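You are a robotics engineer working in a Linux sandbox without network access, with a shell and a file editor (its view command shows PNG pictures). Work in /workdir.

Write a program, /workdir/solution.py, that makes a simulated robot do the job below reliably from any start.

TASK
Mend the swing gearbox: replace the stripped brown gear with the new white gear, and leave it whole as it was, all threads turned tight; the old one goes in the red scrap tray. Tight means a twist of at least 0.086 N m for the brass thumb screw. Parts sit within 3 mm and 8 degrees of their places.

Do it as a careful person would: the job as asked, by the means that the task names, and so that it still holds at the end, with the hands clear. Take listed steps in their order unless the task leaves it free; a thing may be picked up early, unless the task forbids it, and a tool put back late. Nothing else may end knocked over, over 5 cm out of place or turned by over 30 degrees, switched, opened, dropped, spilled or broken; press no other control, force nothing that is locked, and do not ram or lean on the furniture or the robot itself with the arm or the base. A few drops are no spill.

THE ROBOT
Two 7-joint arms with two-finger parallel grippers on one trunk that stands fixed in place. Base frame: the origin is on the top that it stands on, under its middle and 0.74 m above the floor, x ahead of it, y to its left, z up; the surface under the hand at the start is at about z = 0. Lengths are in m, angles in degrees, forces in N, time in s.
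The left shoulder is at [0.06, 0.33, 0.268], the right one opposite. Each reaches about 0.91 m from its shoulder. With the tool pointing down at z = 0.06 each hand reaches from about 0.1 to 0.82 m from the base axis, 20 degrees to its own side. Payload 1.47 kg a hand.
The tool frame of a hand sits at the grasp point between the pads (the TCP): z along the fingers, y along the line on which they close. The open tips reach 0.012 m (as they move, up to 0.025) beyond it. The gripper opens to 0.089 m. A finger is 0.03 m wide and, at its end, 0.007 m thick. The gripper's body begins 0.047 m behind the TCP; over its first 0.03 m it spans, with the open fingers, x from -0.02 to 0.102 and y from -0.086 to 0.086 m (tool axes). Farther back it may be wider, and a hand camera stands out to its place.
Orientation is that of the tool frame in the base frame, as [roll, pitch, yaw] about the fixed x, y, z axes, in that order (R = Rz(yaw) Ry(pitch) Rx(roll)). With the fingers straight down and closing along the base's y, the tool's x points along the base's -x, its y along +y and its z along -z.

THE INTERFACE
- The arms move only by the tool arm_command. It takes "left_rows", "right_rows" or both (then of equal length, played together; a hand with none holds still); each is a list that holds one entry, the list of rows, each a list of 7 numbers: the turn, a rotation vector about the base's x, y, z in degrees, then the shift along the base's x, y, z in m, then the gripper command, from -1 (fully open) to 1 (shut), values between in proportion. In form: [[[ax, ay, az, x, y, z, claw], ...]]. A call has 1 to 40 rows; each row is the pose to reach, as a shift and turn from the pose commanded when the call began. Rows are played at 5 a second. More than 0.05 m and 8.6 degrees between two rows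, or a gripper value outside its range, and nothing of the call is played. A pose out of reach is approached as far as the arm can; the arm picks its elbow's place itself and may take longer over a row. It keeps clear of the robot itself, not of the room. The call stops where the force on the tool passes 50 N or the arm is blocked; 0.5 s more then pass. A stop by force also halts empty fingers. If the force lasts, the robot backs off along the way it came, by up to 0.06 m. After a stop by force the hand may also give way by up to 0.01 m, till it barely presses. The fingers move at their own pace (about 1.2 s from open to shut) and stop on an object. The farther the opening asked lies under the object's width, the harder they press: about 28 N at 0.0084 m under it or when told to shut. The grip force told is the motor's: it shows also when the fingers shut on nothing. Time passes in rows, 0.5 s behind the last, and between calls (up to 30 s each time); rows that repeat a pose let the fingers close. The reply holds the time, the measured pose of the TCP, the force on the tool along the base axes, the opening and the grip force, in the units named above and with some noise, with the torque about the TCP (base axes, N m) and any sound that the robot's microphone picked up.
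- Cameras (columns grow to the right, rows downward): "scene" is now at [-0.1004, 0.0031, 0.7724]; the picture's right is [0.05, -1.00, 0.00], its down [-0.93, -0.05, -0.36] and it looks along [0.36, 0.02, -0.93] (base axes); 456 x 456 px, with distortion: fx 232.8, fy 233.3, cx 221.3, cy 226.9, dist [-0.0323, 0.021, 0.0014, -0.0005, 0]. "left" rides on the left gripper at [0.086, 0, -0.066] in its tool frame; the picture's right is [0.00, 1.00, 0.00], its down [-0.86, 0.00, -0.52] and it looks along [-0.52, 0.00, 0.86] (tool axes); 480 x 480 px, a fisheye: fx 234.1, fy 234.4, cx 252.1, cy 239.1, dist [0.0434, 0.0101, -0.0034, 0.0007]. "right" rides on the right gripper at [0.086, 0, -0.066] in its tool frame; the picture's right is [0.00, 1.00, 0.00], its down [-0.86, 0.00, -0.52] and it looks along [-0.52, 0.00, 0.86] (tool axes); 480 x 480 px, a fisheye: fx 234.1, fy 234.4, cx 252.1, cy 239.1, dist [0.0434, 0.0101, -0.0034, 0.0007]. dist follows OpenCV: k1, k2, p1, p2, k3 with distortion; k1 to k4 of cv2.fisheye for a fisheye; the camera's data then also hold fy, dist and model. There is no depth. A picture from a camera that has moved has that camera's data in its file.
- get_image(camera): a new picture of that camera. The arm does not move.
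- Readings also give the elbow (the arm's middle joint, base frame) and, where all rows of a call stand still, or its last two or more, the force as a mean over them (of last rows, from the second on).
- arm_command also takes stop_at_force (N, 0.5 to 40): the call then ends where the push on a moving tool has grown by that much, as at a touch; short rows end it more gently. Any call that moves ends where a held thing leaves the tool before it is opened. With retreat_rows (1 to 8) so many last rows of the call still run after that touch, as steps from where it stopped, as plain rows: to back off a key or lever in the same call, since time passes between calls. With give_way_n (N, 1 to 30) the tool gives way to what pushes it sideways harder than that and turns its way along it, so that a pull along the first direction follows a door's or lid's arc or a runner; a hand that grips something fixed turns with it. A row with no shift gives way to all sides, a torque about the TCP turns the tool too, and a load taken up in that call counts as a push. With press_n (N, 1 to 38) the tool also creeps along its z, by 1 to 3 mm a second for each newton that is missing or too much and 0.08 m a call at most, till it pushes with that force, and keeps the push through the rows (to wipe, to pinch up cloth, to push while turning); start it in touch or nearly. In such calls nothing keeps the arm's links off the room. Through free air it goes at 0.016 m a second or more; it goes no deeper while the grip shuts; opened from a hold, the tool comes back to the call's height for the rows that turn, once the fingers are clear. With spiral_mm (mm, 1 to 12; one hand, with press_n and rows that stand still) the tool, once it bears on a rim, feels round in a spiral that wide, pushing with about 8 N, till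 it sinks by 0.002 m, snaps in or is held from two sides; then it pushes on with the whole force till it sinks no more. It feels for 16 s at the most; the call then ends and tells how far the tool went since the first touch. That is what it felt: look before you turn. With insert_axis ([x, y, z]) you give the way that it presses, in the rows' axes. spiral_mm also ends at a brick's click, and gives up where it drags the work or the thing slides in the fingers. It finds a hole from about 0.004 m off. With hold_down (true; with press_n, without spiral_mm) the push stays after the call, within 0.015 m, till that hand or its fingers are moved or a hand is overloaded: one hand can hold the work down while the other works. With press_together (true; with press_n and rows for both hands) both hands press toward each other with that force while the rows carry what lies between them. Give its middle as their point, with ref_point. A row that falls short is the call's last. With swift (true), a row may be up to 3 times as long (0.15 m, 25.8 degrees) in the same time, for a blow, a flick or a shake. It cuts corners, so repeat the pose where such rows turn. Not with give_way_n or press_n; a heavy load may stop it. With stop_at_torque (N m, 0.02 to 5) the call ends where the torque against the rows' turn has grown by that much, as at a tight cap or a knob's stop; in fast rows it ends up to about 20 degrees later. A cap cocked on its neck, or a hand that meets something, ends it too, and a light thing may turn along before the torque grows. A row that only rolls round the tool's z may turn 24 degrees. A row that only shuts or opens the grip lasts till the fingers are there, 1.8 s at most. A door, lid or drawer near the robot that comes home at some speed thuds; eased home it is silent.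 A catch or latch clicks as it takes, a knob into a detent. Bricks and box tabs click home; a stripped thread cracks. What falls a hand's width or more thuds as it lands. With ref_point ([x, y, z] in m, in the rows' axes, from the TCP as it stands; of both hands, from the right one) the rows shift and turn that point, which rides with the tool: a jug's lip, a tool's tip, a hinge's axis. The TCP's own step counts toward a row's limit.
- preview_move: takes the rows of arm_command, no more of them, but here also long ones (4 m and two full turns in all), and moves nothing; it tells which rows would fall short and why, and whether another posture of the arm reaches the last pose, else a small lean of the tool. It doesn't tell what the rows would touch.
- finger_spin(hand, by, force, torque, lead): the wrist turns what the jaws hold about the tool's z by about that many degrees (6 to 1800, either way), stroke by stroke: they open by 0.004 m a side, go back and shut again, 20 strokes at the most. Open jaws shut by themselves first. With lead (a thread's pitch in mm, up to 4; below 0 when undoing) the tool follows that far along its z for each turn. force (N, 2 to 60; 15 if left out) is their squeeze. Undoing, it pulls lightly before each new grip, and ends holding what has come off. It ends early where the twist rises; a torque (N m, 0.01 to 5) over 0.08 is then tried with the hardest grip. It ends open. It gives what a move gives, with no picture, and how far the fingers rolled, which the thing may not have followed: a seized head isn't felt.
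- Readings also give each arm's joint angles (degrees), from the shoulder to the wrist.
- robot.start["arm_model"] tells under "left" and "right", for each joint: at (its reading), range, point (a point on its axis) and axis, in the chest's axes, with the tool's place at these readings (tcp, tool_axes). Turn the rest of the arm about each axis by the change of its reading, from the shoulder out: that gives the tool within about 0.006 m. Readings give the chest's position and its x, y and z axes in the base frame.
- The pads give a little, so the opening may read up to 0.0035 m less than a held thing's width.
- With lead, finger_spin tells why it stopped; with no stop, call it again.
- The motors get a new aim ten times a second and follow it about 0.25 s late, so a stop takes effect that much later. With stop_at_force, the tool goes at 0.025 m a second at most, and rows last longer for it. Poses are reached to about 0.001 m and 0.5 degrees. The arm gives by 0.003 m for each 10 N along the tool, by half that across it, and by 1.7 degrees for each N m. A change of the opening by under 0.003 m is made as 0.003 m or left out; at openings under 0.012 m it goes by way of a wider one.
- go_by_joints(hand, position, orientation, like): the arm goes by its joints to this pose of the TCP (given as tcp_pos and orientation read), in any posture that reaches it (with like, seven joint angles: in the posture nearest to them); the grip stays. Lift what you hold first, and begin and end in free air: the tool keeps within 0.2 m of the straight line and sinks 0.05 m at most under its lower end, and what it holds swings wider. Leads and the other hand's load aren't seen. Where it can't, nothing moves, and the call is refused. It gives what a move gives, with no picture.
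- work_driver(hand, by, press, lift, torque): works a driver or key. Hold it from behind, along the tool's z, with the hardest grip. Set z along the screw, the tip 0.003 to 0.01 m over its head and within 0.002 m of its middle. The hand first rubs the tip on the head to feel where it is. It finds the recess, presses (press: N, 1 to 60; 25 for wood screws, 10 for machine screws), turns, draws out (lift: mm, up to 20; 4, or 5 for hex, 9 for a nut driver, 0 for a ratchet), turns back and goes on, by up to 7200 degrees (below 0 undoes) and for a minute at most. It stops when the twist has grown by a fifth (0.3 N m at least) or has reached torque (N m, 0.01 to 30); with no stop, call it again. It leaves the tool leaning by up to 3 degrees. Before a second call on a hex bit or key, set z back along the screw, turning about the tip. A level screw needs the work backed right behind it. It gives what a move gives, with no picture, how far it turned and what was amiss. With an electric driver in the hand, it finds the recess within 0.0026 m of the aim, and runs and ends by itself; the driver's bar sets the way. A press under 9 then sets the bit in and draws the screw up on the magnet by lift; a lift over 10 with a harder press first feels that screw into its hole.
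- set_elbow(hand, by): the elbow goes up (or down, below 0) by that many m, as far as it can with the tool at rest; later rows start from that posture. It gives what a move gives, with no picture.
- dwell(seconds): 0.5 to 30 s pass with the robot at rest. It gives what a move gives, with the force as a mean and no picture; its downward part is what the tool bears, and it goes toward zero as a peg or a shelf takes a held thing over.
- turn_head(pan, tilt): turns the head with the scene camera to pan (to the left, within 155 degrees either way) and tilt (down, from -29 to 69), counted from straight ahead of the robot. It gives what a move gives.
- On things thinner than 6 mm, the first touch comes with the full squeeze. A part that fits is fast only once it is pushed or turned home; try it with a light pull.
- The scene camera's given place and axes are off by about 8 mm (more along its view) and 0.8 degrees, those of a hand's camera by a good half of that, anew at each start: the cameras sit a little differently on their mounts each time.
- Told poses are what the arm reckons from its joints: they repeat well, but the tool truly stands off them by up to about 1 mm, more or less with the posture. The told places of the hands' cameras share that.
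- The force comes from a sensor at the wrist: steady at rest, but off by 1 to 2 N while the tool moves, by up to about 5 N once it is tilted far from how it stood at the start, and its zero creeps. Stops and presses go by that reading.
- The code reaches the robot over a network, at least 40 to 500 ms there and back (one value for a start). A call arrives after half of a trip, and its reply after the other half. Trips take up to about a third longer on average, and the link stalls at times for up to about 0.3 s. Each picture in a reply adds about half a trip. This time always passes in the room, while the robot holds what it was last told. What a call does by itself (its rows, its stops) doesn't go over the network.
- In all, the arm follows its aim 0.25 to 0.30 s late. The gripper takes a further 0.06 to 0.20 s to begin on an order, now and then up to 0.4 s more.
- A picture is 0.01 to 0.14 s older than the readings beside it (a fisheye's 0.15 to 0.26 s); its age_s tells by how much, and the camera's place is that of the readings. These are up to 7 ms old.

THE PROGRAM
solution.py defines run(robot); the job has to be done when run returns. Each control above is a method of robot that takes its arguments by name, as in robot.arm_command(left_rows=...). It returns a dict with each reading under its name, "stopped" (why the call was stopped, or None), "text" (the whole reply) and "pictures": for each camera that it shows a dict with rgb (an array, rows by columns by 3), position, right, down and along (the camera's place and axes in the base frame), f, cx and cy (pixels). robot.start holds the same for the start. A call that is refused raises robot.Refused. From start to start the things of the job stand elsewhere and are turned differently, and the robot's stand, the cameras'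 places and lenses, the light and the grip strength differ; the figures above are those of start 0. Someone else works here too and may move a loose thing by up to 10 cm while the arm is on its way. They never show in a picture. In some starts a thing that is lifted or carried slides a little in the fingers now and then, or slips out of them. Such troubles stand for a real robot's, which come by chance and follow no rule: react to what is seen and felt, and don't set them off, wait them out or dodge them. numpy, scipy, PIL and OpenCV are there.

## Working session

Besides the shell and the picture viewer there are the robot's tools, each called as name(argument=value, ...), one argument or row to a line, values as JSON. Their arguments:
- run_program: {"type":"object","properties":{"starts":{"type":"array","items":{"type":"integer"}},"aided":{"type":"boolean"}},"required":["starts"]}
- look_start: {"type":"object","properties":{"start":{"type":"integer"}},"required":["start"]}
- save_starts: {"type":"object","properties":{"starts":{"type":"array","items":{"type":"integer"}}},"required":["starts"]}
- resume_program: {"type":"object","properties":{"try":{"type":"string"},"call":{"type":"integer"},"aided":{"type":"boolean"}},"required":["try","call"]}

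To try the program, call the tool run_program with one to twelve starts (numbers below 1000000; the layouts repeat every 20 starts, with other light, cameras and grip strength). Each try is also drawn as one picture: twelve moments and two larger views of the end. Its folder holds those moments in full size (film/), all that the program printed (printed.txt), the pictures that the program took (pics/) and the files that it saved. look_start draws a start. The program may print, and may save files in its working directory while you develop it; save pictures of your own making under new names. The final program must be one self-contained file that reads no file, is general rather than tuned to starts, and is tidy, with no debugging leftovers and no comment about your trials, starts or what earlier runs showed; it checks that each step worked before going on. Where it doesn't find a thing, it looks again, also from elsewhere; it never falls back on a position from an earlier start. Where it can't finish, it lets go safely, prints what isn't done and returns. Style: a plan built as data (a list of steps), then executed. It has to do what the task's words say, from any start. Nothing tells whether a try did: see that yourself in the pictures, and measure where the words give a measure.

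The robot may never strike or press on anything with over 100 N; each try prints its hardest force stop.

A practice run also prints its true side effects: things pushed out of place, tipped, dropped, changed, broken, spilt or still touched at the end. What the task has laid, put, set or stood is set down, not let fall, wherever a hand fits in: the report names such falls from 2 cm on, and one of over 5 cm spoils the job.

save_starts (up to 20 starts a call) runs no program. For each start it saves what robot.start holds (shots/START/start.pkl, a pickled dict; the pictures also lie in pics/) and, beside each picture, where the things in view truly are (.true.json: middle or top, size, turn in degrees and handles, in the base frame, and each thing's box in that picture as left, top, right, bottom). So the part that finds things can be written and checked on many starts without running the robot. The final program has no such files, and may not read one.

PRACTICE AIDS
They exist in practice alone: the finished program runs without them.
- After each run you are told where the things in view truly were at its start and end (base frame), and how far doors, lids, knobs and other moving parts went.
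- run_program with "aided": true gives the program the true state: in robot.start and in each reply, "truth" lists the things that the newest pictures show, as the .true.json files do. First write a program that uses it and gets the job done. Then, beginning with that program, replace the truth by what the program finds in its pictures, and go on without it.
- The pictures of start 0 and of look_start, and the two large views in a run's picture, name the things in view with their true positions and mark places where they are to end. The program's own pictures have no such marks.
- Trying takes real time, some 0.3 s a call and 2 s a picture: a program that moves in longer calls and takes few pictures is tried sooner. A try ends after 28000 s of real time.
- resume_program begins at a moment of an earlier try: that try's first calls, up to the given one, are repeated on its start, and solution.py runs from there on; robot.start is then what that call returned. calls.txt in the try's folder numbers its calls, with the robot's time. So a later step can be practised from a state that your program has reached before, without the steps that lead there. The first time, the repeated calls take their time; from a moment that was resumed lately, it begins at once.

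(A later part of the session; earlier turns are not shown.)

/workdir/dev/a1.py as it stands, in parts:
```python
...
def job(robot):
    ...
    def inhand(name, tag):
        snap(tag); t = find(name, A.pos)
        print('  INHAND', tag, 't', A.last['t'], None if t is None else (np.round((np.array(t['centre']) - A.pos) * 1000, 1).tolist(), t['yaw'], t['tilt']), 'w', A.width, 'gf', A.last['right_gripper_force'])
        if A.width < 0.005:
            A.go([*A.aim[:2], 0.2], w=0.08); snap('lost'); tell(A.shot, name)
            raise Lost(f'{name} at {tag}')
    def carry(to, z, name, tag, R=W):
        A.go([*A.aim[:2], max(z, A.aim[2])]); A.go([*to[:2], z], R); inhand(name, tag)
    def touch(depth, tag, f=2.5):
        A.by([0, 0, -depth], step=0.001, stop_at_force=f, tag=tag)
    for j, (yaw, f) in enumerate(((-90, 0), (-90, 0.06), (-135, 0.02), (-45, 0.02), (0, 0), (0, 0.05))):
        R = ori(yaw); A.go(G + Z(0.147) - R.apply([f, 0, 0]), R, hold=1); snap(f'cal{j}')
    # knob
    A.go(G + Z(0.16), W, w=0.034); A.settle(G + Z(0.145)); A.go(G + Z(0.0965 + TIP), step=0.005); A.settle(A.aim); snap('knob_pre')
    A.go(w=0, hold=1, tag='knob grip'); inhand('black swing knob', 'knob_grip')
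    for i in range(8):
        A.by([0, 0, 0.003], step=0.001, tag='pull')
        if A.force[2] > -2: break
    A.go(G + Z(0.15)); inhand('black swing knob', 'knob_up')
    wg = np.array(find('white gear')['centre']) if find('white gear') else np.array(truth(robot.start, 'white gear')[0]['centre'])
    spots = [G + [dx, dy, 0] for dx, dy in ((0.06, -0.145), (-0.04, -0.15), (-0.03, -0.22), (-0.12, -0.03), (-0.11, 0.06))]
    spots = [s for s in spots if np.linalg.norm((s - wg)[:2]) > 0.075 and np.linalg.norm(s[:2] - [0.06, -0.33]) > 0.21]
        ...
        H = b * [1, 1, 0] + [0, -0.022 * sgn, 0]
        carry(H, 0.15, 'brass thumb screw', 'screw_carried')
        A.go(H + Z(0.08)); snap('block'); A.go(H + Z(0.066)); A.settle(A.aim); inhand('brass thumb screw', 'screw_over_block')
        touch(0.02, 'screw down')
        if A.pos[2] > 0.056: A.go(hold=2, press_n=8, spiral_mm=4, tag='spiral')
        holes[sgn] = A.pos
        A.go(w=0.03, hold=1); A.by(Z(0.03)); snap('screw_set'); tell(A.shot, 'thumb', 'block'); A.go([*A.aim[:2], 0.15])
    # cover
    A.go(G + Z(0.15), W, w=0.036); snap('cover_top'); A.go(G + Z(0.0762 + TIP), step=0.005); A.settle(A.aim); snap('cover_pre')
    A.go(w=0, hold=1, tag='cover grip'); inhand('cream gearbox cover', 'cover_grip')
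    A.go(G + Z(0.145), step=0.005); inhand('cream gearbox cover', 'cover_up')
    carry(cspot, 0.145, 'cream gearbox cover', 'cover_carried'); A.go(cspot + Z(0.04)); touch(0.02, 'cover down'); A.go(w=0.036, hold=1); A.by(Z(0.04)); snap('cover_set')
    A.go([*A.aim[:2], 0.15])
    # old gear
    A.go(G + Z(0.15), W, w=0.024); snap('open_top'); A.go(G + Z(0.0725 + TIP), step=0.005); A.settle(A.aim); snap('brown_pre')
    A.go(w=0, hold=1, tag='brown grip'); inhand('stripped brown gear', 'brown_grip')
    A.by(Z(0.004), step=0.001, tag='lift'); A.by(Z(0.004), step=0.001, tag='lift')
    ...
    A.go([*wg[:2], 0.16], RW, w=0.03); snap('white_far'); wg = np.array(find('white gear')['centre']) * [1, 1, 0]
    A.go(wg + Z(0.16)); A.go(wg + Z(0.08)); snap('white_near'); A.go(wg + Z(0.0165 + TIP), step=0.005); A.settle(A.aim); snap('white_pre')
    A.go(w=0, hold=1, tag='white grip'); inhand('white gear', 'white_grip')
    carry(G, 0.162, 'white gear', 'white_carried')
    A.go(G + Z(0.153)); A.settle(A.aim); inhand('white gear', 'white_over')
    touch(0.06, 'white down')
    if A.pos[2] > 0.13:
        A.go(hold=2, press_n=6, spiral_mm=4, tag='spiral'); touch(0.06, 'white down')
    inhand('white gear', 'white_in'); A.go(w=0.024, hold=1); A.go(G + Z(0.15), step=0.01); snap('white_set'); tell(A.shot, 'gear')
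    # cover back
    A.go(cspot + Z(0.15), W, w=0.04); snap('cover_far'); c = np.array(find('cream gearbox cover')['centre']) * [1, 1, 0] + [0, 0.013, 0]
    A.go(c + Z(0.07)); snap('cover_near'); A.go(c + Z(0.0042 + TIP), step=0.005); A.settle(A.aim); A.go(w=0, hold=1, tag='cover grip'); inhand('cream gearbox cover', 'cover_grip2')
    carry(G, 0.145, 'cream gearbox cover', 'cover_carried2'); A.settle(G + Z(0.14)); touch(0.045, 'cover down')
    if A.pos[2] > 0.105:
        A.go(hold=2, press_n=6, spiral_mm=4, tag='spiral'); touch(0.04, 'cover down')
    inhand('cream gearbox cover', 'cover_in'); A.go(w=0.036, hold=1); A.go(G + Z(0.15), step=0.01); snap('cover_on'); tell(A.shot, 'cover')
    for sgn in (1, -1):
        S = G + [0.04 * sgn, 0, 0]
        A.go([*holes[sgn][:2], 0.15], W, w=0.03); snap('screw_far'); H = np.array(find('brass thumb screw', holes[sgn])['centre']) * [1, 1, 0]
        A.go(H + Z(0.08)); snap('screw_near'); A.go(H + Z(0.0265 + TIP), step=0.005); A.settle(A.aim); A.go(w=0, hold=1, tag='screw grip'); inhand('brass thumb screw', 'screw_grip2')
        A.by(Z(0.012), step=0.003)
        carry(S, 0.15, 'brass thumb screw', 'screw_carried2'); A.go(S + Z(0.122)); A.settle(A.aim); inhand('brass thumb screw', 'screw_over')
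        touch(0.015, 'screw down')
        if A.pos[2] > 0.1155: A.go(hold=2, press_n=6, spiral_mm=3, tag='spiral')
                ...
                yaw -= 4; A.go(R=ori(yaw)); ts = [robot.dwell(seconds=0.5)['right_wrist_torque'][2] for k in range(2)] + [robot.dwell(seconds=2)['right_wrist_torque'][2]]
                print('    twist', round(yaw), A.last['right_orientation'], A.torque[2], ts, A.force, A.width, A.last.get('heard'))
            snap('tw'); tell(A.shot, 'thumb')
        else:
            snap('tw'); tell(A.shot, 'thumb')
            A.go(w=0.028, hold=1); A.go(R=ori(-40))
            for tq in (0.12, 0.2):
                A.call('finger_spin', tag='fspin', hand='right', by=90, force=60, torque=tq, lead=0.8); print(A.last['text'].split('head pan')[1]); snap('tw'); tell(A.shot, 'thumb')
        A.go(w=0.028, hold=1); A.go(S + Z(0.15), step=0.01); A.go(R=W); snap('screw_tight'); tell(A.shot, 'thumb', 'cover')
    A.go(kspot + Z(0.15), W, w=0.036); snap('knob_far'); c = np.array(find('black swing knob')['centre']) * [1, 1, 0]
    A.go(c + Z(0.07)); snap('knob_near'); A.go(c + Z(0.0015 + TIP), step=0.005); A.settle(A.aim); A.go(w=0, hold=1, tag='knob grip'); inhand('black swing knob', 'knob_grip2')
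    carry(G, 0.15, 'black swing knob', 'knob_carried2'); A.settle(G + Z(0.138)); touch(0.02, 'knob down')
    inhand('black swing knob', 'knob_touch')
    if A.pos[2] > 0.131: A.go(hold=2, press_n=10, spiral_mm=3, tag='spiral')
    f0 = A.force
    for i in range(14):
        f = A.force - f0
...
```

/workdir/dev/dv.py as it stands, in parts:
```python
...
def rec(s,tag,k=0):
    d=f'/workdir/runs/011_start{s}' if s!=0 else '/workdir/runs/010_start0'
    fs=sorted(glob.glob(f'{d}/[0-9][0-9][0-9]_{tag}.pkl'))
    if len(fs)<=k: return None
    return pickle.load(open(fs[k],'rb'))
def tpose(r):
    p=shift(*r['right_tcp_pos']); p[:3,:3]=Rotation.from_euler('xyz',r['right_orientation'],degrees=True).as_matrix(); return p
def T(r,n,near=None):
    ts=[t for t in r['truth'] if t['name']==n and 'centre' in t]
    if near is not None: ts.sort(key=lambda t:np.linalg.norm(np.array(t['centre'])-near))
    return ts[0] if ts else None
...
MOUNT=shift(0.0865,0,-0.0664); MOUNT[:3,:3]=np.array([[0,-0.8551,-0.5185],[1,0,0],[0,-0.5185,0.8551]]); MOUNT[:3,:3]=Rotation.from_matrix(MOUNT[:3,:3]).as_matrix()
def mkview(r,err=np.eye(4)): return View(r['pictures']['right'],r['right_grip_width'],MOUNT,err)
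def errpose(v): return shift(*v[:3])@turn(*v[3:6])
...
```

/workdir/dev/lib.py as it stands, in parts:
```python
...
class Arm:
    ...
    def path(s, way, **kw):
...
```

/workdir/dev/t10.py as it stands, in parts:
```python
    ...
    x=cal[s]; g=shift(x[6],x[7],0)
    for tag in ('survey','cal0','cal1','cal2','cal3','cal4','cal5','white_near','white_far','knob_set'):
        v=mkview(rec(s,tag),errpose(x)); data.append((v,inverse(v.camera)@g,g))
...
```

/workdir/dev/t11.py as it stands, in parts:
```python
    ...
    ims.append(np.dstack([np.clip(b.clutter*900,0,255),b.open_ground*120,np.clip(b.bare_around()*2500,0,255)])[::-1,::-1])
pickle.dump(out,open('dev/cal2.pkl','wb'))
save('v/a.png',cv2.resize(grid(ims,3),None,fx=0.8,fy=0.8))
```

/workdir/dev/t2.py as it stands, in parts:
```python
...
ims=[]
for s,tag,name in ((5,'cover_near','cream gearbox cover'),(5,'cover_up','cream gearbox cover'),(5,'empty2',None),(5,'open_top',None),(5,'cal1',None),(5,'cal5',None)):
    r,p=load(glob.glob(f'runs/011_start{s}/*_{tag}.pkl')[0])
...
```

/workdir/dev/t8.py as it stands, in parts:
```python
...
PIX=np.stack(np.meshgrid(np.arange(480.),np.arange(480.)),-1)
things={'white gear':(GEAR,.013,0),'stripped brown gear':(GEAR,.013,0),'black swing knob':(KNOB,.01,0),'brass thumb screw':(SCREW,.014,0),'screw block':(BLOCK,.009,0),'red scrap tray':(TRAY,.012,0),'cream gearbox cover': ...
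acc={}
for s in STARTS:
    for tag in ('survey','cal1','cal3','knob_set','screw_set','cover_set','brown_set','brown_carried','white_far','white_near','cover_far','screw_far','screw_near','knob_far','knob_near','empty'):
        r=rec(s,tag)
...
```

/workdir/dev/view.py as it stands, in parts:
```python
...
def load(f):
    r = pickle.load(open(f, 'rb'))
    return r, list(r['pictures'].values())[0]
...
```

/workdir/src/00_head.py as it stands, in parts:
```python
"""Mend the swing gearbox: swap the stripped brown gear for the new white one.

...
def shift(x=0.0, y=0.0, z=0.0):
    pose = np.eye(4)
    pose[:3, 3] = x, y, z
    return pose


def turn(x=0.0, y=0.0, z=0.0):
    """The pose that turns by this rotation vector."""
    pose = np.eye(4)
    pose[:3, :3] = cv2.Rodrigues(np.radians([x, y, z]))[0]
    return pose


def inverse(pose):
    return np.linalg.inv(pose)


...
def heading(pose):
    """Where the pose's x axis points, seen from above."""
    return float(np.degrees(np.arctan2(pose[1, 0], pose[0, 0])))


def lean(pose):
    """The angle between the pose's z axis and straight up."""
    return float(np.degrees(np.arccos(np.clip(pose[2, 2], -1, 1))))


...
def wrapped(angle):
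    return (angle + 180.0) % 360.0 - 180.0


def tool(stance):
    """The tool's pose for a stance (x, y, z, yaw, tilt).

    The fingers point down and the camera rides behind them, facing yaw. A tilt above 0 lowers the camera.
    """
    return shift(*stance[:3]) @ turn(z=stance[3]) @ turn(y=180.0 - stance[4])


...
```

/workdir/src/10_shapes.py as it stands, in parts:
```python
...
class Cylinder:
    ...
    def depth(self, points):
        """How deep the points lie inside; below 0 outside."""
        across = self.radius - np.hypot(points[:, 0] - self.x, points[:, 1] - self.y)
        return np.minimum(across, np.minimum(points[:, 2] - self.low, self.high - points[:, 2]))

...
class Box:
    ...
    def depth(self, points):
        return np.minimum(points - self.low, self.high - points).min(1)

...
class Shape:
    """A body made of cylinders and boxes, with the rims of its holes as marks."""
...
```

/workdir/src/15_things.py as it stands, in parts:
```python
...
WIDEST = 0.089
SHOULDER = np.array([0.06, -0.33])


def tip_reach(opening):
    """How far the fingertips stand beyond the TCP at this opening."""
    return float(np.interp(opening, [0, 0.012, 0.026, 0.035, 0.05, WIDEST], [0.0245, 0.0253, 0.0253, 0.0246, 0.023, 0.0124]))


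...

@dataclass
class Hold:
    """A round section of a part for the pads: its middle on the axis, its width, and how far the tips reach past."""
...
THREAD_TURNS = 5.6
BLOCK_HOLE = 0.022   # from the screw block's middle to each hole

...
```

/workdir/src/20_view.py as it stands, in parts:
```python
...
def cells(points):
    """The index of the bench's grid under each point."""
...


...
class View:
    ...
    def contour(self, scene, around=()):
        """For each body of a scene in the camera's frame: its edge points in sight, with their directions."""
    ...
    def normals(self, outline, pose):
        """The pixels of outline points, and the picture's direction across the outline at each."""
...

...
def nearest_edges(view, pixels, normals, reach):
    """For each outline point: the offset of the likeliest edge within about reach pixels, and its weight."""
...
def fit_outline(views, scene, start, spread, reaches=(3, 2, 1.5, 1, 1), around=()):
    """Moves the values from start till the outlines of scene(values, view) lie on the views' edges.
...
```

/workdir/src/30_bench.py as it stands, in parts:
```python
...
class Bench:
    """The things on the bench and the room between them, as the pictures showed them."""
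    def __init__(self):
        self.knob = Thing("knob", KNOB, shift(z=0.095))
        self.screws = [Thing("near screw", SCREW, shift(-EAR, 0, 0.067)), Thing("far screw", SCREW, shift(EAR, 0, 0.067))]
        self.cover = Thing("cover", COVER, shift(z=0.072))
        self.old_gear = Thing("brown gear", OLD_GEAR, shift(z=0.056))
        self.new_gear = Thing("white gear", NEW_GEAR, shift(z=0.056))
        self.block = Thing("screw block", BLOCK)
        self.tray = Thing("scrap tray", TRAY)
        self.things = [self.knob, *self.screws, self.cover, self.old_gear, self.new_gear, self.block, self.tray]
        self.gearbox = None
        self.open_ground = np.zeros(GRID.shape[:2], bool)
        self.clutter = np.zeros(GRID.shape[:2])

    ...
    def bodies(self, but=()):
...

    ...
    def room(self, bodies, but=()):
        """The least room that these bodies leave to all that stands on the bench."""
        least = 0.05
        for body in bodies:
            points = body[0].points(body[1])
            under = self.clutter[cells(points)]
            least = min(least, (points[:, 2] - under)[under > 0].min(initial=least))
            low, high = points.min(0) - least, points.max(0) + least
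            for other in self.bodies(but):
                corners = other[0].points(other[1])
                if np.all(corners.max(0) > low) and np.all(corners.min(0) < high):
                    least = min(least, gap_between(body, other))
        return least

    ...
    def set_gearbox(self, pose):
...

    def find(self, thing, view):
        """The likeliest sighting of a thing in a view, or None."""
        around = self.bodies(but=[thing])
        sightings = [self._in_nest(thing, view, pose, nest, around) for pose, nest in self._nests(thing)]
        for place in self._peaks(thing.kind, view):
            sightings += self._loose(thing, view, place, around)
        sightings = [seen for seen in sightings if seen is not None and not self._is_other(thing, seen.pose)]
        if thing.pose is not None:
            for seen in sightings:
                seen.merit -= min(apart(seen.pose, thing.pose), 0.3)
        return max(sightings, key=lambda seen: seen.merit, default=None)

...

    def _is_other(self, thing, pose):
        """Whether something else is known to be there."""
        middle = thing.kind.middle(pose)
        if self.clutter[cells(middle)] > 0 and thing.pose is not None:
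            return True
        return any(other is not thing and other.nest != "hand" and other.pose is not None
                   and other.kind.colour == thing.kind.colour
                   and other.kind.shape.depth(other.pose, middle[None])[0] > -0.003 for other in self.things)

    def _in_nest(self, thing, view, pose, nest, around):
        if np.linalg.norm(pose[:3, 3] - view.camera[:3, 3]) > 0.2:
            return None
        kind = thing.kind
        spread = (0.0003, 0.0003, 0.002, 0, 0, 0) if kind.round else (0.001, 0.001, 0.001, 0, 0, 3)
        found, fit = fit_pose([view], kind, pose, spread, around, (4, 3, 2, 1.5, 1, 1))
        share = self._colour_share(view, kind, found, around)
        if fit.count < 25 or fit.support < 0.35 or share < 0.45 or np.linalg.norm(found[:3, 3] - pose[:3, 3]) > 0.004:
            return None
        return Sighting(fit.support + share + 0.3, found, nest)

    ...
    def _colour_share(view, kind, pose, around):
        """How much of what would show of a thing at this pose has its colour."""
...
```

View /workdir/v/a.png

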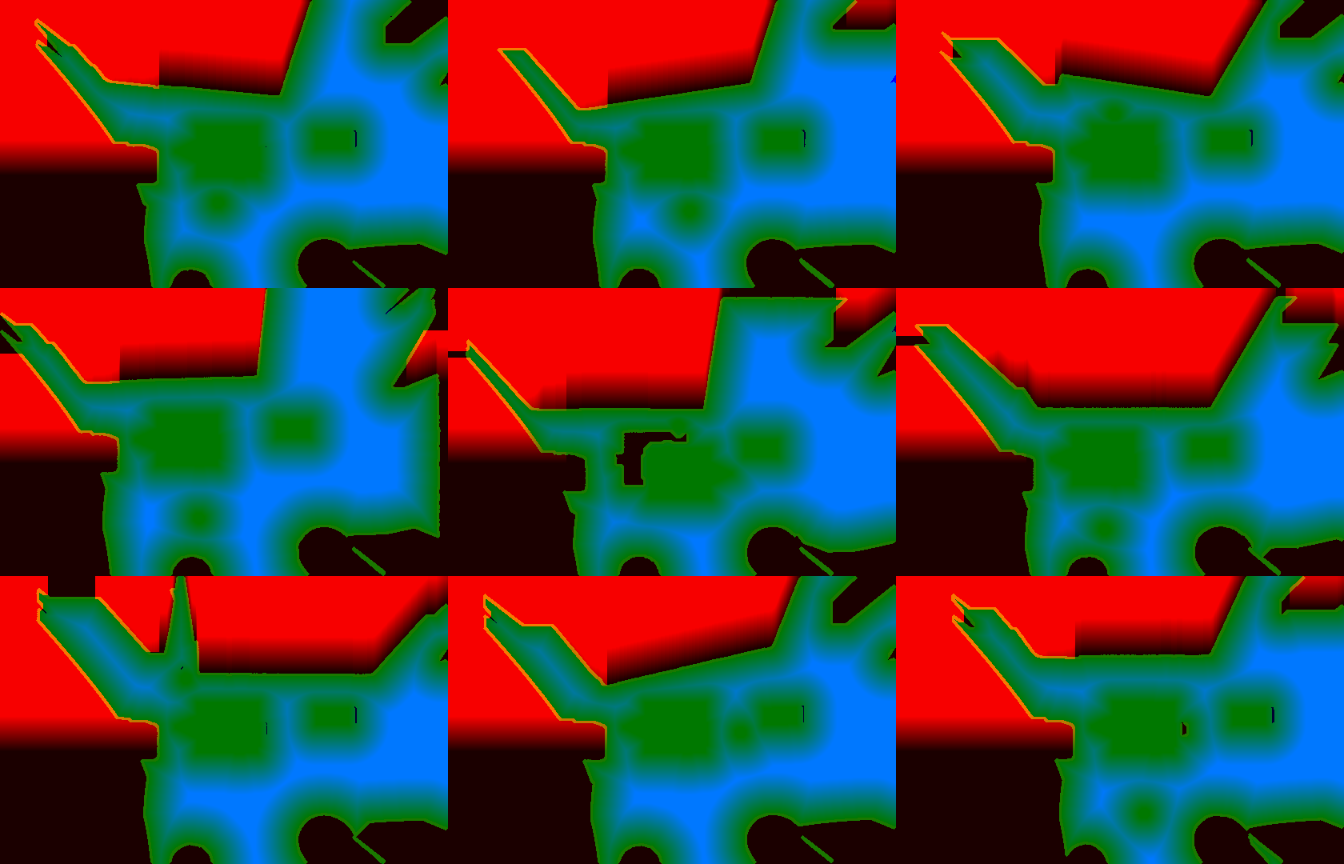

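```bash
cd /workdir; cat >> dev/dv.py <<'E'
NAMES={'knob':'black swing knob','cover':'cream gearbox cover','brown gear':'stripped brown gear','white gear':'white gear','screw block':'screw block','scrap tray':'red scrap tray'}
def true_pose(kind,t):
    p=shift(*t['centre'])@shift(z=-kind.height/2)
    if kind is COVER: return p@turn(z=t['yaw']+90)@shift(y=0.0133)
    return p if kind.round else p@turn(z=t['yaw'])
E
cat > dev/t12.py <<'E'
import sys; sys.path.insert(0,'dev')
from dv import *
import time
cal=pickle.load(open('dev/cal2.pkl','rb')); cal[6]=(cal[6][0],shift(*cal[6][1][:3,3]))
cases=[('knob_pre','knob'),('knob_set','knob'),('knob_far','knob'),('knob_near','knob'),('done2','knob'),('cover_top','knob'),('screw_set','s'),('screw_near','s'),('screw_tight','s'),('cover_on','s'),('cover_top','cover'),('cover_set','cover'),('cover_near','cover'),('cover_on','cover'),('open_top','cover'),('open_top','brown gear'),('brown_set','brown gear'),('empty','brown gear'),('empty','white gear'),('white_near','white gear'),('white_set','white gear'),('brown_carried','scrap tray'),('block','screw block'),('screw_near','screw block')]
for tag,nm in cases:
  print('==',tag,nm)
  for s in (0,2,3,5,10,18,19):
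    r=rec(s,tag)
    if r is None: continue
    b=Bench(); b.set_gearbox(cal[s][1]); v=mkview(r,cal[s][0])
    for th in b.things:
        if th.kind is SCREW: th.pose=None; continue
        t=T(r,NAMES[th.name]) or (T(rec(s,'survey'),NAMES[th.name]) if th is b.block else None)
        th.pose=None if t is None else true_pose(th.kind,t)
        if t is not None and r['right_grip_width']<0.026 and np.linalg.norm(np.array(t['centre'])-r['right_tcp_pos'])<0.035 and r['right_gripper_force']>10: th.nest='hand'
    th=b.screws[0] if nm=='s' else [x for x in b.things if x.name==nm][0]
    t=T(r,'brass thumb screw',r['right_tcp_pos']) if nm=='s' else T(r,NAMES[nm])
    th.pose=None if t is None else true_pose(th.kind,t)
    t1=time.time(); f=b.find(th,v)
    if f is None: print('   ',s,'None',None if t is None else t['centre']); continue
    d=f.pose[:3,3]-(th.pose[:3,3] if t else 0)
    print('   ',s,f.nest,round(f.merit,2),np.round(d*1000,1),'lean',round(lean(f.pose)),'' if th.kind.round else round(wrapped(heading(f.pose)-(heading(th.pose) if t else 0)),1),round(time.time()-t1,1),'' if t else 'NOT IN VIEW')
E
time python dev/t12.py 2>&1 | cut -c1-90
```

```text
== knob_pre knob
    0 seat 2.17 [-0.3  0.7 -0.2] lean 0  0.8 
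    2 seat 2.11 [ 0.1 -0.5 -0.1] lean 0  0.6 
    3 seat 2.13 [0.7 0.8 0. ] lean 0  0.7 
    5 seat 2.19 [-1.2  0.4 -0.3] lean 0  0.7 
    10 seat 2.19 [-0.2  0.   0. ] lean 0  0.7 
    18 seat 2.09 [ 0.2  0.5 -0.1] lean 0  0.7 
    19 seat 2.15 [-0.1  0.   1.2] lean 0  0.7 
== knob_set knob
    0 loose 1.75 [-0.7  0.7  0. ] lean 0  0.3 
    2 loose 1.75 [0.2 0.6 0. ] lean 0  0.3 
    3 loose 1.8 [1.  1.4 0. ] lean 0  0.3 
    5 loose 1.79 [-0.9  1.3  0. ] lean 0  0.2 
    10 loose 1.82 [-0.6  0.9  0. ] lean 0  0.3 
    18 loose 1.82 [0.4 0.3 0. ] lean 0  0.5 
    19 loose 1.8 [-0.3  0.2  0. ] lean 0  0.3 
== knob_far knob
    0 loose 1.68 [-1.  -0.2  0. ] lean 0  0.3 
    2 loose 1.65 [ 0.3 -0.2  0. ] lean 0  0.3 
    5 loose 1.69 [-0.8  1.4  0. ] lean 0  0.3 
    19 loose 1.72 [-0.  -0.7  0. ] lean 0  0.3 
== knob_near knob
    0 loose 1.8 [-1.   1.1  0. ] lean 0  0.3 
    2 loose 1.8 [ 0.8 -0.   0. ] lean 0  0.3 
    5 loose 1.82 [-0.9  0.9  0. ] lean 0  0.3 
    19 loose 1.82 [-0.4 -0.1  0. ] lean 0  0.2 
== done2 knob
    2 seat 2.06 [ 0.2 -0.4 -1. ] lean 0  0.7 
    5 seat 2.1 [-1.3  0.3 -0.4] lean 0  0.7 
    19 seat 2.16 [-0.3  0.1 -0.6] lean 0  0.7 
== cover_top knob
    0 loose 1.43 [-0.7  2.9  0. ] lean 0  0.5 
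    2 loose 0.51 [ 65.1 181.9  91.8] lean 90  0.5 
    3 loose 0.56 [ 74.8 220.3 103.8] lean 90  0.5 
    5 loose 0.66 [-276.7  117.5    9.8] lean 90  0.6 
    10 loose 1.33 [-2.4 -9.1  9.8] lean 90  0.5 
    18 loose 1.79 [0.8 0.5 0. ] lean 0  0.6 
    19 loose 0.47 [ 77.9 195.5 103.8] lean 90  0.4 
== screw_set s
    0 block 2.01 [0.2 0.  0.1] lean 0  0.2 
    2 block 1.79 [-0.8 -0.   0.1] lean 0  0.2 
    3 block 1.9 [ 0.3  0.  -0.6] lean 0  0.2 
    5 block 1.78 [ 0.2 -0.1 -0. ] lean 0  0.2 
    10 block 1.93 [ 0.1 -0.   0. ] lean 0  0.2 
    18 block 1.98 [0.1 1.  0.3] lean 0  0.2 
    19 block 1.68 [-0.8  1.   1.4] lean 0  0.2 
== screw_near s
    0 block 2.11 [ 3.  44.   1.6] lean 0  0.2 
    2 block 1.94 [ 0.2 -0.   0.5] lean 0  0.2 
    5 block 1.92 [-0.3 -0.9 -0.5] lean 0  0.3 
    19 block 2.1 [ 0.5 43.8  3.2] lean 0  0.2 
== screw_tight s
    0 loose 1.18 [  11.9 -238.7  -47.4] lean 67  0.3 
    2 loose 1.26 [   5.8 -240.7  -47.4] lean 67  0.3 
    5 loose 1.28 [   4.2 -187.7  -47.4] lean 67  0.3 
    19 loose 1.13 [   0.  -241.2  -47.4] lean 67  0.3 
== cover_on s
    0 loose 1.2 [  2.7 -25.6   9.6] lean 67  0.2 
    2 loose 1.4 [  4.8 -26.9   9.6] lean 67  0.3 
    5 loose 1.39 [  -9.2 -102.    -8.4] lean 67  0.3 
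    19 loose 1.42 [  -6.8 -100.6   -8.4] lean 67  0.3 
== cover_top cover
    0 seat 2.07 [-0.1  0.5 -0.6] lean 0 -0.1 1.0 
    2 seat 2.05 [ 0.2 -0.7 -0.2] lean 0 -0.0 1.0 
    3 seat 2.05 [ 0.6  0.5 -0.6] lean 0 0.1 1.0 
    5 seat 2.11 [-0.9 -0.1 -0.7] lean 0 0.0 1.0 
    10 seat 2.04 [-0.3 -0.7 -0.4] lean 0 -0.1 1.0 
    18 seat 2.07 [ 0.4  0.1 -0.5] lean 0 0.3 0.9 
    19 seat 2.02 [-0.9 -0.1 -0.6] lean 0 -0.2 1.1 
== cover_set cover
    0 loose 1.67 [-0.3 -0.2 -0.5] lean 0 -0.2 0.6 
    2 loose 1.61 [-0.4 -0.9 -0.5] lean 0 -0.4 0.6 
    3 loose 1.62 [ 0.6 -0.1 -0.5] lean 0 0.0 0.7 
    5 loose 1.58 [-1.2  0.5 -0.5] lean 0 0.7 0.7 
    10 loose 1.64 [ 0.3 -0.7 -0.5] lean 0 -0.3 0.7 
    18 loose 1.53 [ 0.2  0.  -0.5] lean 0 0.1 0.3 
    19 loose 1.59 [ 0.3  0.1 -0.5] lean 0 0.2 0.6 
== cover_near cover
    0 loose 1.65 [-0.4  0.  -0.5] lean 0 -0.1 0.6 
    2 loose 1.52 [-0.2 -1.5 -0.5] lean 0 -0.5 0.6 
    5 loose 1.61 [-0.8  0.4 -0.5] lean 0 0.7 0.7 
    18 loose 1.45 [ 51.6 -13.2  -0.5] lean 0 1.9 0.3 
    19 loose 1.57 [ 0.2 -0.7 -0.5] lean 0 0.2 0.5 
== cover_on cover
    0 None [0.323, -0.133, 0.081]
    2 None [0.323, -0.133, 0.081]
    5 loose 0.52 [188.2 106.5 -72.5] lean 0 109.5 1.0 
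    19 None [0.323, -0.182, 0.081]
== open_top cover
    0 None [0.383, -0.278, 0.009]
    2 loose 0.35 [-359.6  -44.5   -0.5] lean 0 34.4 1.0 
    3 loose 0.46 [182.5 197.1  -0.5] lean 0 -98.1 0.8 
    5 loose 0.45 [126.3 251.3  -0.5] lean 0 109.2 1.0 
    10 loose 0.46 [-295.6  -42.    -0.5] lean 0 -51.7 0.9 
    18 loose 0.55 [-227.3   46.2   -0.5] lean 0 -4.4 1.1 
    19 None [0.384, -0.327, 0.009]
== open_top brown gear
    0 seat 1.86 [-0.2  0.7 -1.1] lean 0  0.3 
    2 seat 1.8 [ 0.2 -0.4  0.3] lean 0  0.3 
    3 seat 1.79 [0.9 0.8 0.6] lean 0  0.3 
    5 seat 1.68 [-1.2  0.3  0.4] lean 0  0.3 
    10 seat 1.89 [-0.1 -0.1 -0.3] lean 0  0.3 
    18 seat 1.88 [-0.   0.5  0.5] lean 0  0.3 
    19 seat 1.81 [-0.3  0.  -0.8] lean 0  0.3 
== brown_set brown gear
    0 loose 1.41 [-0.  -0.1 -0. ] lean 0  0.4 
    2 loose 1.5 [ 0.7 -0.6 -0. ] lean 0  0.4 
    3 loose 1.64 [ 0.3  0.3 -0. ] lean 0  0.4 
    5 loose 1.37 [-0.2 -0.7 -0. ] lean 0  0.3 
    10 loose 1.57 [ 0.9 -0.9 -0. ] lean 0  0.4 
    18 loose 1.55 [ 0.8 -0.4 -0. ] lean 0  0.4 
    19 loose 1.54 [-0.2 -0.3 -0. ] lean 0  0.4 
== empty brown gear
    0 None None
    2 None None
    3 None None
    5 loose 0.9 [ 353.1 -264.1   30.7] lean 90  0.3 NOT IN VIEW
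    10 None None
    18 None None
    19 None None
== empty white gear
    0 loose 1.73 [-0.3  0.7  0. ] lean 0  1.5 
    2 loose 1.69 [ 0.7 -0.7  0. ] lean 0  1.5 
    3 loose 1.49 [1.5 2.1 0. ] lean 0  1.4 
    5 loose 1.31 [ 4.   2.3 12.7] lean 90  1.7 
    10 loose 1.65 [-0.7  0.8  0. ] lean 0  1.6 
    18 loose 1.35 [ 1.4  5.4 12.7] lean 90  1.5 
    19 loose 1.77 [ 0.1 -0.5  0. ] lean 0  1.7 
== white_near white gear
    0 loose 1.52 [0.  0.8 0. ] lean 0  1.3 
    2 loose 1.52 [ 0.  -0.9  0. ] lean 0  0.8 
    3 loose 1.38 [-11.4 -10.8   0. ] lean 0  1.0 
    5 loose 1.57 [-0.9  0.4  0. ] lean 0  0.9 
    10 loose 1.58 [-48.8   0.2   0. ] lean 0  1.3 
    18 loose 1.56 [-0.1  1.   0. ] lean 0  1.0 
    19 loose 1.53 [-0.3 -0.1  0. ] lean 0  0.9 
== white_set white gear
    0 seat 2.03 [-0.4  0.7  0.5] lean 0  1.6 
    2 seat 1.97 [ 0.1 -0.3  0.5] lean 0  1.4 
    5 seat 2.08 [-1.4  0.2  0.6] lean 0  1.7 
    18 seat 1.88 [-0.1  0.6 -0.4] lean 0  1.4 
    19 seat 2.07 [-0.  -0.   0.8] lean 0  1.5 
== brown_carried scrap tray
    0 loose 1.27 [1.2 1.6 0. ] lean 0 -177.7 0.3 
    2 loose 1.49 [ 0.  -3.9  0. ] lean 0 -179.8 0.3 
    3 loose 1.48 [0.7 0.4 0. ] lean 0 -0.2 0.3 
    5 loose 1.38 [-1.3 -1.3  0. ] lean 0 0.2 0.3 
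    10 loose 1.42 [-0.3  0.4  0. ] lean 0 0.2 0.3 
    18 loose 1.29 [2.5 2.7 0. ] lean 0 -179.4 0.3 
    19 loose 1.46 [-1.1  1.1  0. ] lean 0 -179.9 0.3 
== block screw block
    0 None [0.368, -0.355, 0.009]
    2 loose 0.86 [-0.1  7.3  0. ] lean 0 179.9 0.2 
    3 None [0.368, -0.355, 0.009]
    5 loose 0.91 [-0.7  8.5  0. ] lean 0 0.2 0.2 
    10 loose 0.87 [-1.3  9.2  0. ] lean 0 -0.0 0.3 
    18 loose 0.75 [-0.6 13.8  0. ] lean 0 0.5 0.2 
    19 loose 0.83 [0.4 8.5 0. ] lean 0 0.4 0.2 
== screw_near screw block
    0 loose 1.41 [-0.3 -0.1  0. ] lean 0 0.2 0.2 
    2 loose 1.43 [ 0.3 -0.1  0. ] lean 0 179.6 0.2 
    5 loose 1.38 [-0.9  0.   0. ] lean 0 180.0 0.2 
    19 loose 1.51 [ 0.1 -0.6  0. ] lean 0 -0.0 0.2 
real	1m21.319s
user	1m27.162s
sys	0m1.388s
```

```bash
cd /workdir; python - <<'E'
s=open('src/30_bench.py').read()
s=s.replace('''        sightings = [seen for seen in sightings if seen is not None and not self._is_other(thing, seen.pose)]
''','''        sightings = [seen for seen in sightings if seen is not None and seen.merit > 1 and not self._is_other(thing, seen)]
''')
i=s.index('    def _is_other'); j=s.index('    def _in_nest')
s=s[:i]+'''    def _is_other(self, thing, seen):
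        """Whether something else is known to be there."""
        middle = thing.kind.middle(seen.pose)
        loose = seen.nest == "loose"
        if loose and thing.pose is not None and self.clutter[cells(middle)] > 0:
            return True
        return any(other is not thing and other.nest != "hand" and other.pose is not None
                   and (other.kind is thing.kind or loose and {other.kind.colour, thing.kind.colour} in LOOK_ALIKE)
                   and other.kind.shape.depth(other.pose, middle[None])[0] > -0.003 for other in self.things)

'''+s[j:]
s=s.replace("view.camera[:3, 3]) > 0.2:","view.camera[:3, 3]) > 0.3:")
s=s.replace('''@dataclass
class Sighting:''','''LOOK_ALIKE = [{"pale"}, {"brass", "brown"}]


@dataclass
class Sighting:''')
s=s.replace('''            for other in self.bodies(but):
                corners''','''            for other in [*self.bodies(but), (OWN_BODY, np.eye(4))]:
                corners''')
s+='''    def find_in_hand(self, part, held, view):
        """Where a part sits in the tool frame, given where it sat before; None if it doesn't show there."""
        kind, hand = part.kind, view.to_camera @ view.tool
        pivot = shift(z=tip_reach(0.02) - 0.006)

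        def slid(values):
            x, y, z, pitch, spin = values
            return shift(x, y, z) @ pivot @ turn(y=pitch) @ inverse(pivot) @ held @ turn(z=0 if kind.round else spin)

        def first_look(values):
            outline = view.contour([(kind.shape, hand @ slid(values))])[0]
            if len(outline) < 20:
                return 0.0
            gap, weight = nearest_edges(view, *view.normals(outline, hand @ slid(values)), 2)
            return float(np.mean(weight / (1 + (gap / 1.5) ** 2)))

        def refined(start):
            fit = fit_outline([view], lambda values, _: [(kind.shape, hand @ slid(values))], start,
                              (0.001, 0.0003, 0.002, 3, 5), (3, 2, 1.5, 1, 1) if kind.round else (10, 7, 5, 3, 2, 1, 1))
            return fit.support + self._colour_share(view, kind, view.tool @ slid(fit.values), ()), fit.values

        slides = [(x, 0, z, pitch, 0) for x in np.arange(-3, 4) * 0.002 for z in np.arange(-1, 7) * 0.002
                  for pitch in range(-30, 31, 10)]
        merit, values = refined(np.zeros(5))
        for other_merit, other in map(refined, sorted(slides, key=first_look)[-4:]):
            if other_merit - 0.08 > merit:
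                merit, values = other_merit - 0.08, other
        if merit < 0.7:
            return None
        values[1] = 0
        if abs(values[0]) < 0.0012 and abs(values[2]) < 0.0018 and abs(values[3]) < 4:
            values[:4] = 0
        return slid(values)

'''
open('src/30_bench.py','w').write(s)
s=open('src/15_things.py').read()
s=s.replace("SHOULDER = np.array([0.06, -0.33])\n","SHOULDER = np.array([0.06, -0.33, 0.268])\nOWN_BODY = Shape([Cylinder(0.06, 0, 0.32, *SHOULDER[:2]), Cylinder(0.045, 0, 0.5)])\n")
open('src/15_things.py','w').write(s)
E
cat > dev/t13.py <<'E'
import sys; sys.path.insert(0,'dev')
from dv import *
import time
cal=pickle.load(open('dev/cal2.pkl','rb'))
ims=[]
for tag,nm in (('knob_carried','knob'),('knob_carried2','knob'),('screw_over_block','s'),('screw_over','s'),('screw_in','s'),('cover_carried','cover'),('cover_carried2','cover'),('brown_carried','brown gear'),('white_over','white gear')):
  print('==',tag)
  for s in (0,2,3,5,10,18,19):
   for k in (0,1):
    r=rec(s,tag,k)
    if r is None or r['right_grip_width']<0.005: continue
    b=Bench(); v=mkview(r,cal[s][0]); th=b.screws[0] if nm=='s' else [x for x in b.things if x.name==nm][0]
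    h=th.kind.holds[0]; held=shift(z=tip_reach(h.width)-h.depth+h.height)@turn(y=180)@turn(z=90)
    t=T(r,'brass thumb screw',r['right_tcp_pos']) if nm=='s' else T(r,NAMES[nm])
    t1=time.time(); f=b.find_in_hand(th,held,v)
    if f is None: print('   ',s,None); continue
    P=v.tool@f; d=P[:3,3]-true_pose(th.kind,t)[:3,3]
    print('   ',s,'slide',np.round((f[:3,3]-held[:3,3])*1000,1),'lean',round(lean(P),1),'true',t['tilt'],'err',np.round(d*1000,1),'' if th.kind.round else (round(heading(P),1),t['yaw']+90),round(time.time()-t1,1))
E
time python dev/t13.py 2>&1 | cut -c1-110
```

```text
== knob_carried
    0 slide [0. 0. 0.] lean 0.0 true 0 err [ 0.3  0.4 -0.6]  0.4
    2 slide [0. 0. 0.] lean 0.1 true 0 err [ 0.3  0.7 -0.4]  0.4
    3 slide [0. 0. 0.] lean 0.2 true 0 err [0.9 0.9 0.3]  0.4
    5 slide [-0.1  0.  -2.7] lean 1.0 true 0 err [-1.2  0.3 -0.4]  0.4
    10 slide [0. 0. 0.] lean 0.3 true 0 err [-0.8 -0.5 -0.7]  0.4
    18 slide [0. 0. 0.] lean 0.3 true 0 err [ 0.7  0.2 -0.1]  0.4
    19 slide [0. 0. 0.] lean 0.2 true 0 err [-0.6 -0.3  0.1]  0.4
== knob_carried2
    0 slide [0. 0. 0.] lean 0.1 true 0 err [ 0.3 -0.3 -0.1]  0.4
    2 slide [0. 0. 0.] lean 0.2 true 0 err [ 0.   0.1 -0.1]  0.4
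    5 slide [0. 0. 0.] lean 0.1 true 0 err [-1.3 -0.3  0.1]  0.5
    19 slide [0. 0. 0.] lean 0.2 true 0 err [-0.   0.7 -0.9]  0.4
== screw_over_block
    0 slide [0. 0. 0.] lean 0.3 true 0 err [0.3 1.1 0.2]  0.5
    0 slide [0. 0. 0.] lean 0.1 true 6 err [-0.4  0.9  0.1]  0.5
    2 slide [-2.8  0.   1.7] lean 2.6 true 0 err [ 0.2 -2.6 -2.6]  0.5
    2 slide [-1.1  0.  -0.1] lean 2.8 true 0 err [-0.5 -0.2 -0.2]  0.5
    3 slide [0. 0. 0.] lean 0.0 true 0 err [ 1.1  0.6 -1. ]  0.5
    3 slide [0. 0. 0.] lean 0.4 true 0 err [ 1.1  0.4 -1.2]  0.5
    5 slide [0. 0. 0.] lean 0.3 true 0 err [-0.6  0.9 -1. ]  0.5
    5 slide [0. 0. 0.] lean 0.2 true 0 err [-0.5  0.2 -1.2]  0.5
    10 slide [0. 0. 0.] lean 0.1 true 0 err [-0.6 -0.4  0. ]  0.5
    10 slide [0. 0. 0.] lean 0.1 true 0 err [ 0.2  0.2 -0.3]  0.5
    18 slide [0. 0. 0.] lean 0.1 true 0 err [-0.   0.8 -0.4]  0.5
    18 slide [0. 0. 0.] lean 0.4 true 0 err [ 0.1  1.1 -0.2]  0.5
    19 slide [0. 0. 0.] lean 0.1 true 0 err [-0.1  0.7  1. ]  0.5
    19 slide [0. 0. 0.] lean 0.1 true 0 err [-0.1 -0.3 -0.9]  0.5
== screw_over
    0 slide [-3.3  0.   1.4] lean 1.2 true 0 err [-0.  -1.9 -2.2]  0.5
    0 slide [0. 0. 0.] lean 0.1 true 0 err [-0.9  0.3  0.2]  0.5
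    2 slide [-0.8  0.   0.4] lean 2.9 true 0 err [-0.1 -1.5 -1.2]  0.5
    2 slide [0. 0. 0.] lean 0.1 true 1 err [ 0.4 -0.7 -0.8]  0.5
    5 slide [-2.3  0.   7.8] lean 0.6 true 2 err [-0.3 -1.3 -1.5]  0.5
    5 slide [-1.   0.   1.9] lean 2.2 true 0 err [-0.7 -1.  -1.4]  0.5
    19 slide [0. 0. 0.] lean 0.1 true 0 err [ 0.  -0.3 -0.1]  0.5
    19 slide [-0.9  0.   0.3] lean 3.5 true 0 err [-0.5 -1.  -0.5]  0.5
== screw_in
    0 slide [0. 0. 0.] lean 0.1 true 0 err [-0.2  1.1 -0. ]  0.5
    0 slide [0. 0. 0.] lean 0.7 true 0 err [-0.1 -0.6  0.5]  0.5
    2 slide [-1.2  0.   0.4] lean 2.1 true 0 err [ 0.3 -2.  -1.9]  0.5
    2 slide [0. 0. 0.] lean 0.1 true 0 err [ 0.2 -0.5  0.2]  0.5
    5 slide [-4.1  0.   4.3] lean 10.8 true 8 err [-1.2 -1.8  1.6]  0.5
    5 slide [-1.5  0.   2.8] lean 2.1 true 1 err [-0.8 -1.5 -1.9]  0.5
    19 slide [0. 0. 0.] lean 0.1 true 0 err [-0.1 -0.1  0.4]  0.5
    19 slide [-1.2  0.   0.4] lean 2.7 true 0 err [-0.3 -1.5 -1. ]  0.5
== cover_carried
    0 slide [0. 0. 0.] lean 0.5 true 0 err [ 0.1  0.1 -0.9] (-0.3, 0.0) 0.8
    2 slide [0. 0. 0.] lean 0.1 true 0 err [ 0.3 -0.6 -0. ] (-0.1, 0.0) 0.8
    3 slide [0. 0. 0.] lean 0.1 true 0 err [ 0.1  0.4 -0.9] (-0.3, 0.0) 0.8
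    5 slide [-1.5  0.   0.1] lean 0.4 true 0 err [-1.1  0.1  0.2] (0.3, 0.0) 0.8
    10 slide [0. 0. 0.] lean 0.5 true 0 err [-0.6 -0.   0.4] (-0.6, 0.0) 0.8
    18 slide [0. 0. 0.] lean 0.1 true 0 err [-0.2 -0.   0.6] (-0.0, 0.0) 0.8
    19 slide [0. 0. 0.] lean 0.3 true 0 err [ 0.3  0.1 -0.1] (-1.0, 0.0) 0.8
== cover_carried2
    0 slide [0. 0. 0.] lean 0.1 true 0 err [-0.4  1.  -0.2] (-0.7, 0.0) 0.8
    2 slide [-1.5  0.  -0.6] lean 0.0 true 0 err [ 0.4 -1.3 -0.2] (-0.3, 0.0) 0.8
    5 slide [0. 0. 0.] lean 0.2 true 0 err [-1.5  0.  -1. ] (-4.6, -5.0) 0.8
    19 slide [0. 0. 0.] lean 0.1 true 0 err [-0.  -0.9 -0.7] (-1.7, -1.0) 0.8
== brown_carried
    0 slide [0. 0. 0.] lean 0.1 true 0 err [-0.   0.1 -0.7]  0.5
    2 slide [0. 0. 0.] lean 0.5 true 1 err [ 0.1 -0.4 -0.3]  0.5
    3 slide [0. 0. 0.] lean 0.4 true 0 err [ 0.7  0.5 -0.2]  0.5
    5 slide [0. 0. 0.] lean 0.1 true 0 err [-0.8 -0.1 -0.8]  0.6
    10 slide [0. 0. 0.] lean 0.6 true 1 err [-0.3 -0.1  0.3]  0.6
    18 slide [0. 0. 0.] lean 0.2 true 0 err [ 0.2 -0.  -0.6]  0.6
    19 slide [0. 0. 0.] lean 0.1 true 0 err [-0.6  1.1 -0.3]  0.6
== white_over
    0 slide [0. 0. 0.] lean 0.1 true 0 err [-0.9  0.8  1. ]  0.5
    2 slide [0. 0. 0.] lean 0.4 true 0 err [-0.2  0.3 -0.3]  0.5
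    5 slide [ 2.5  0.  -2. ] lean 1.4 true 0 err [-1.   2.9  2. ]  0.6
    18 slide [0. 0. 0.] lean 0.2 true 0 err [ 0.1  0.5 -0.6]  0.5
    19 slide [0. 0. 0.] lean 0.2 true 0 err [-0.6  0.4 -0.6]  0.5
real	0m35.828s
user	0m37.576s
sys	0m0.448s
```

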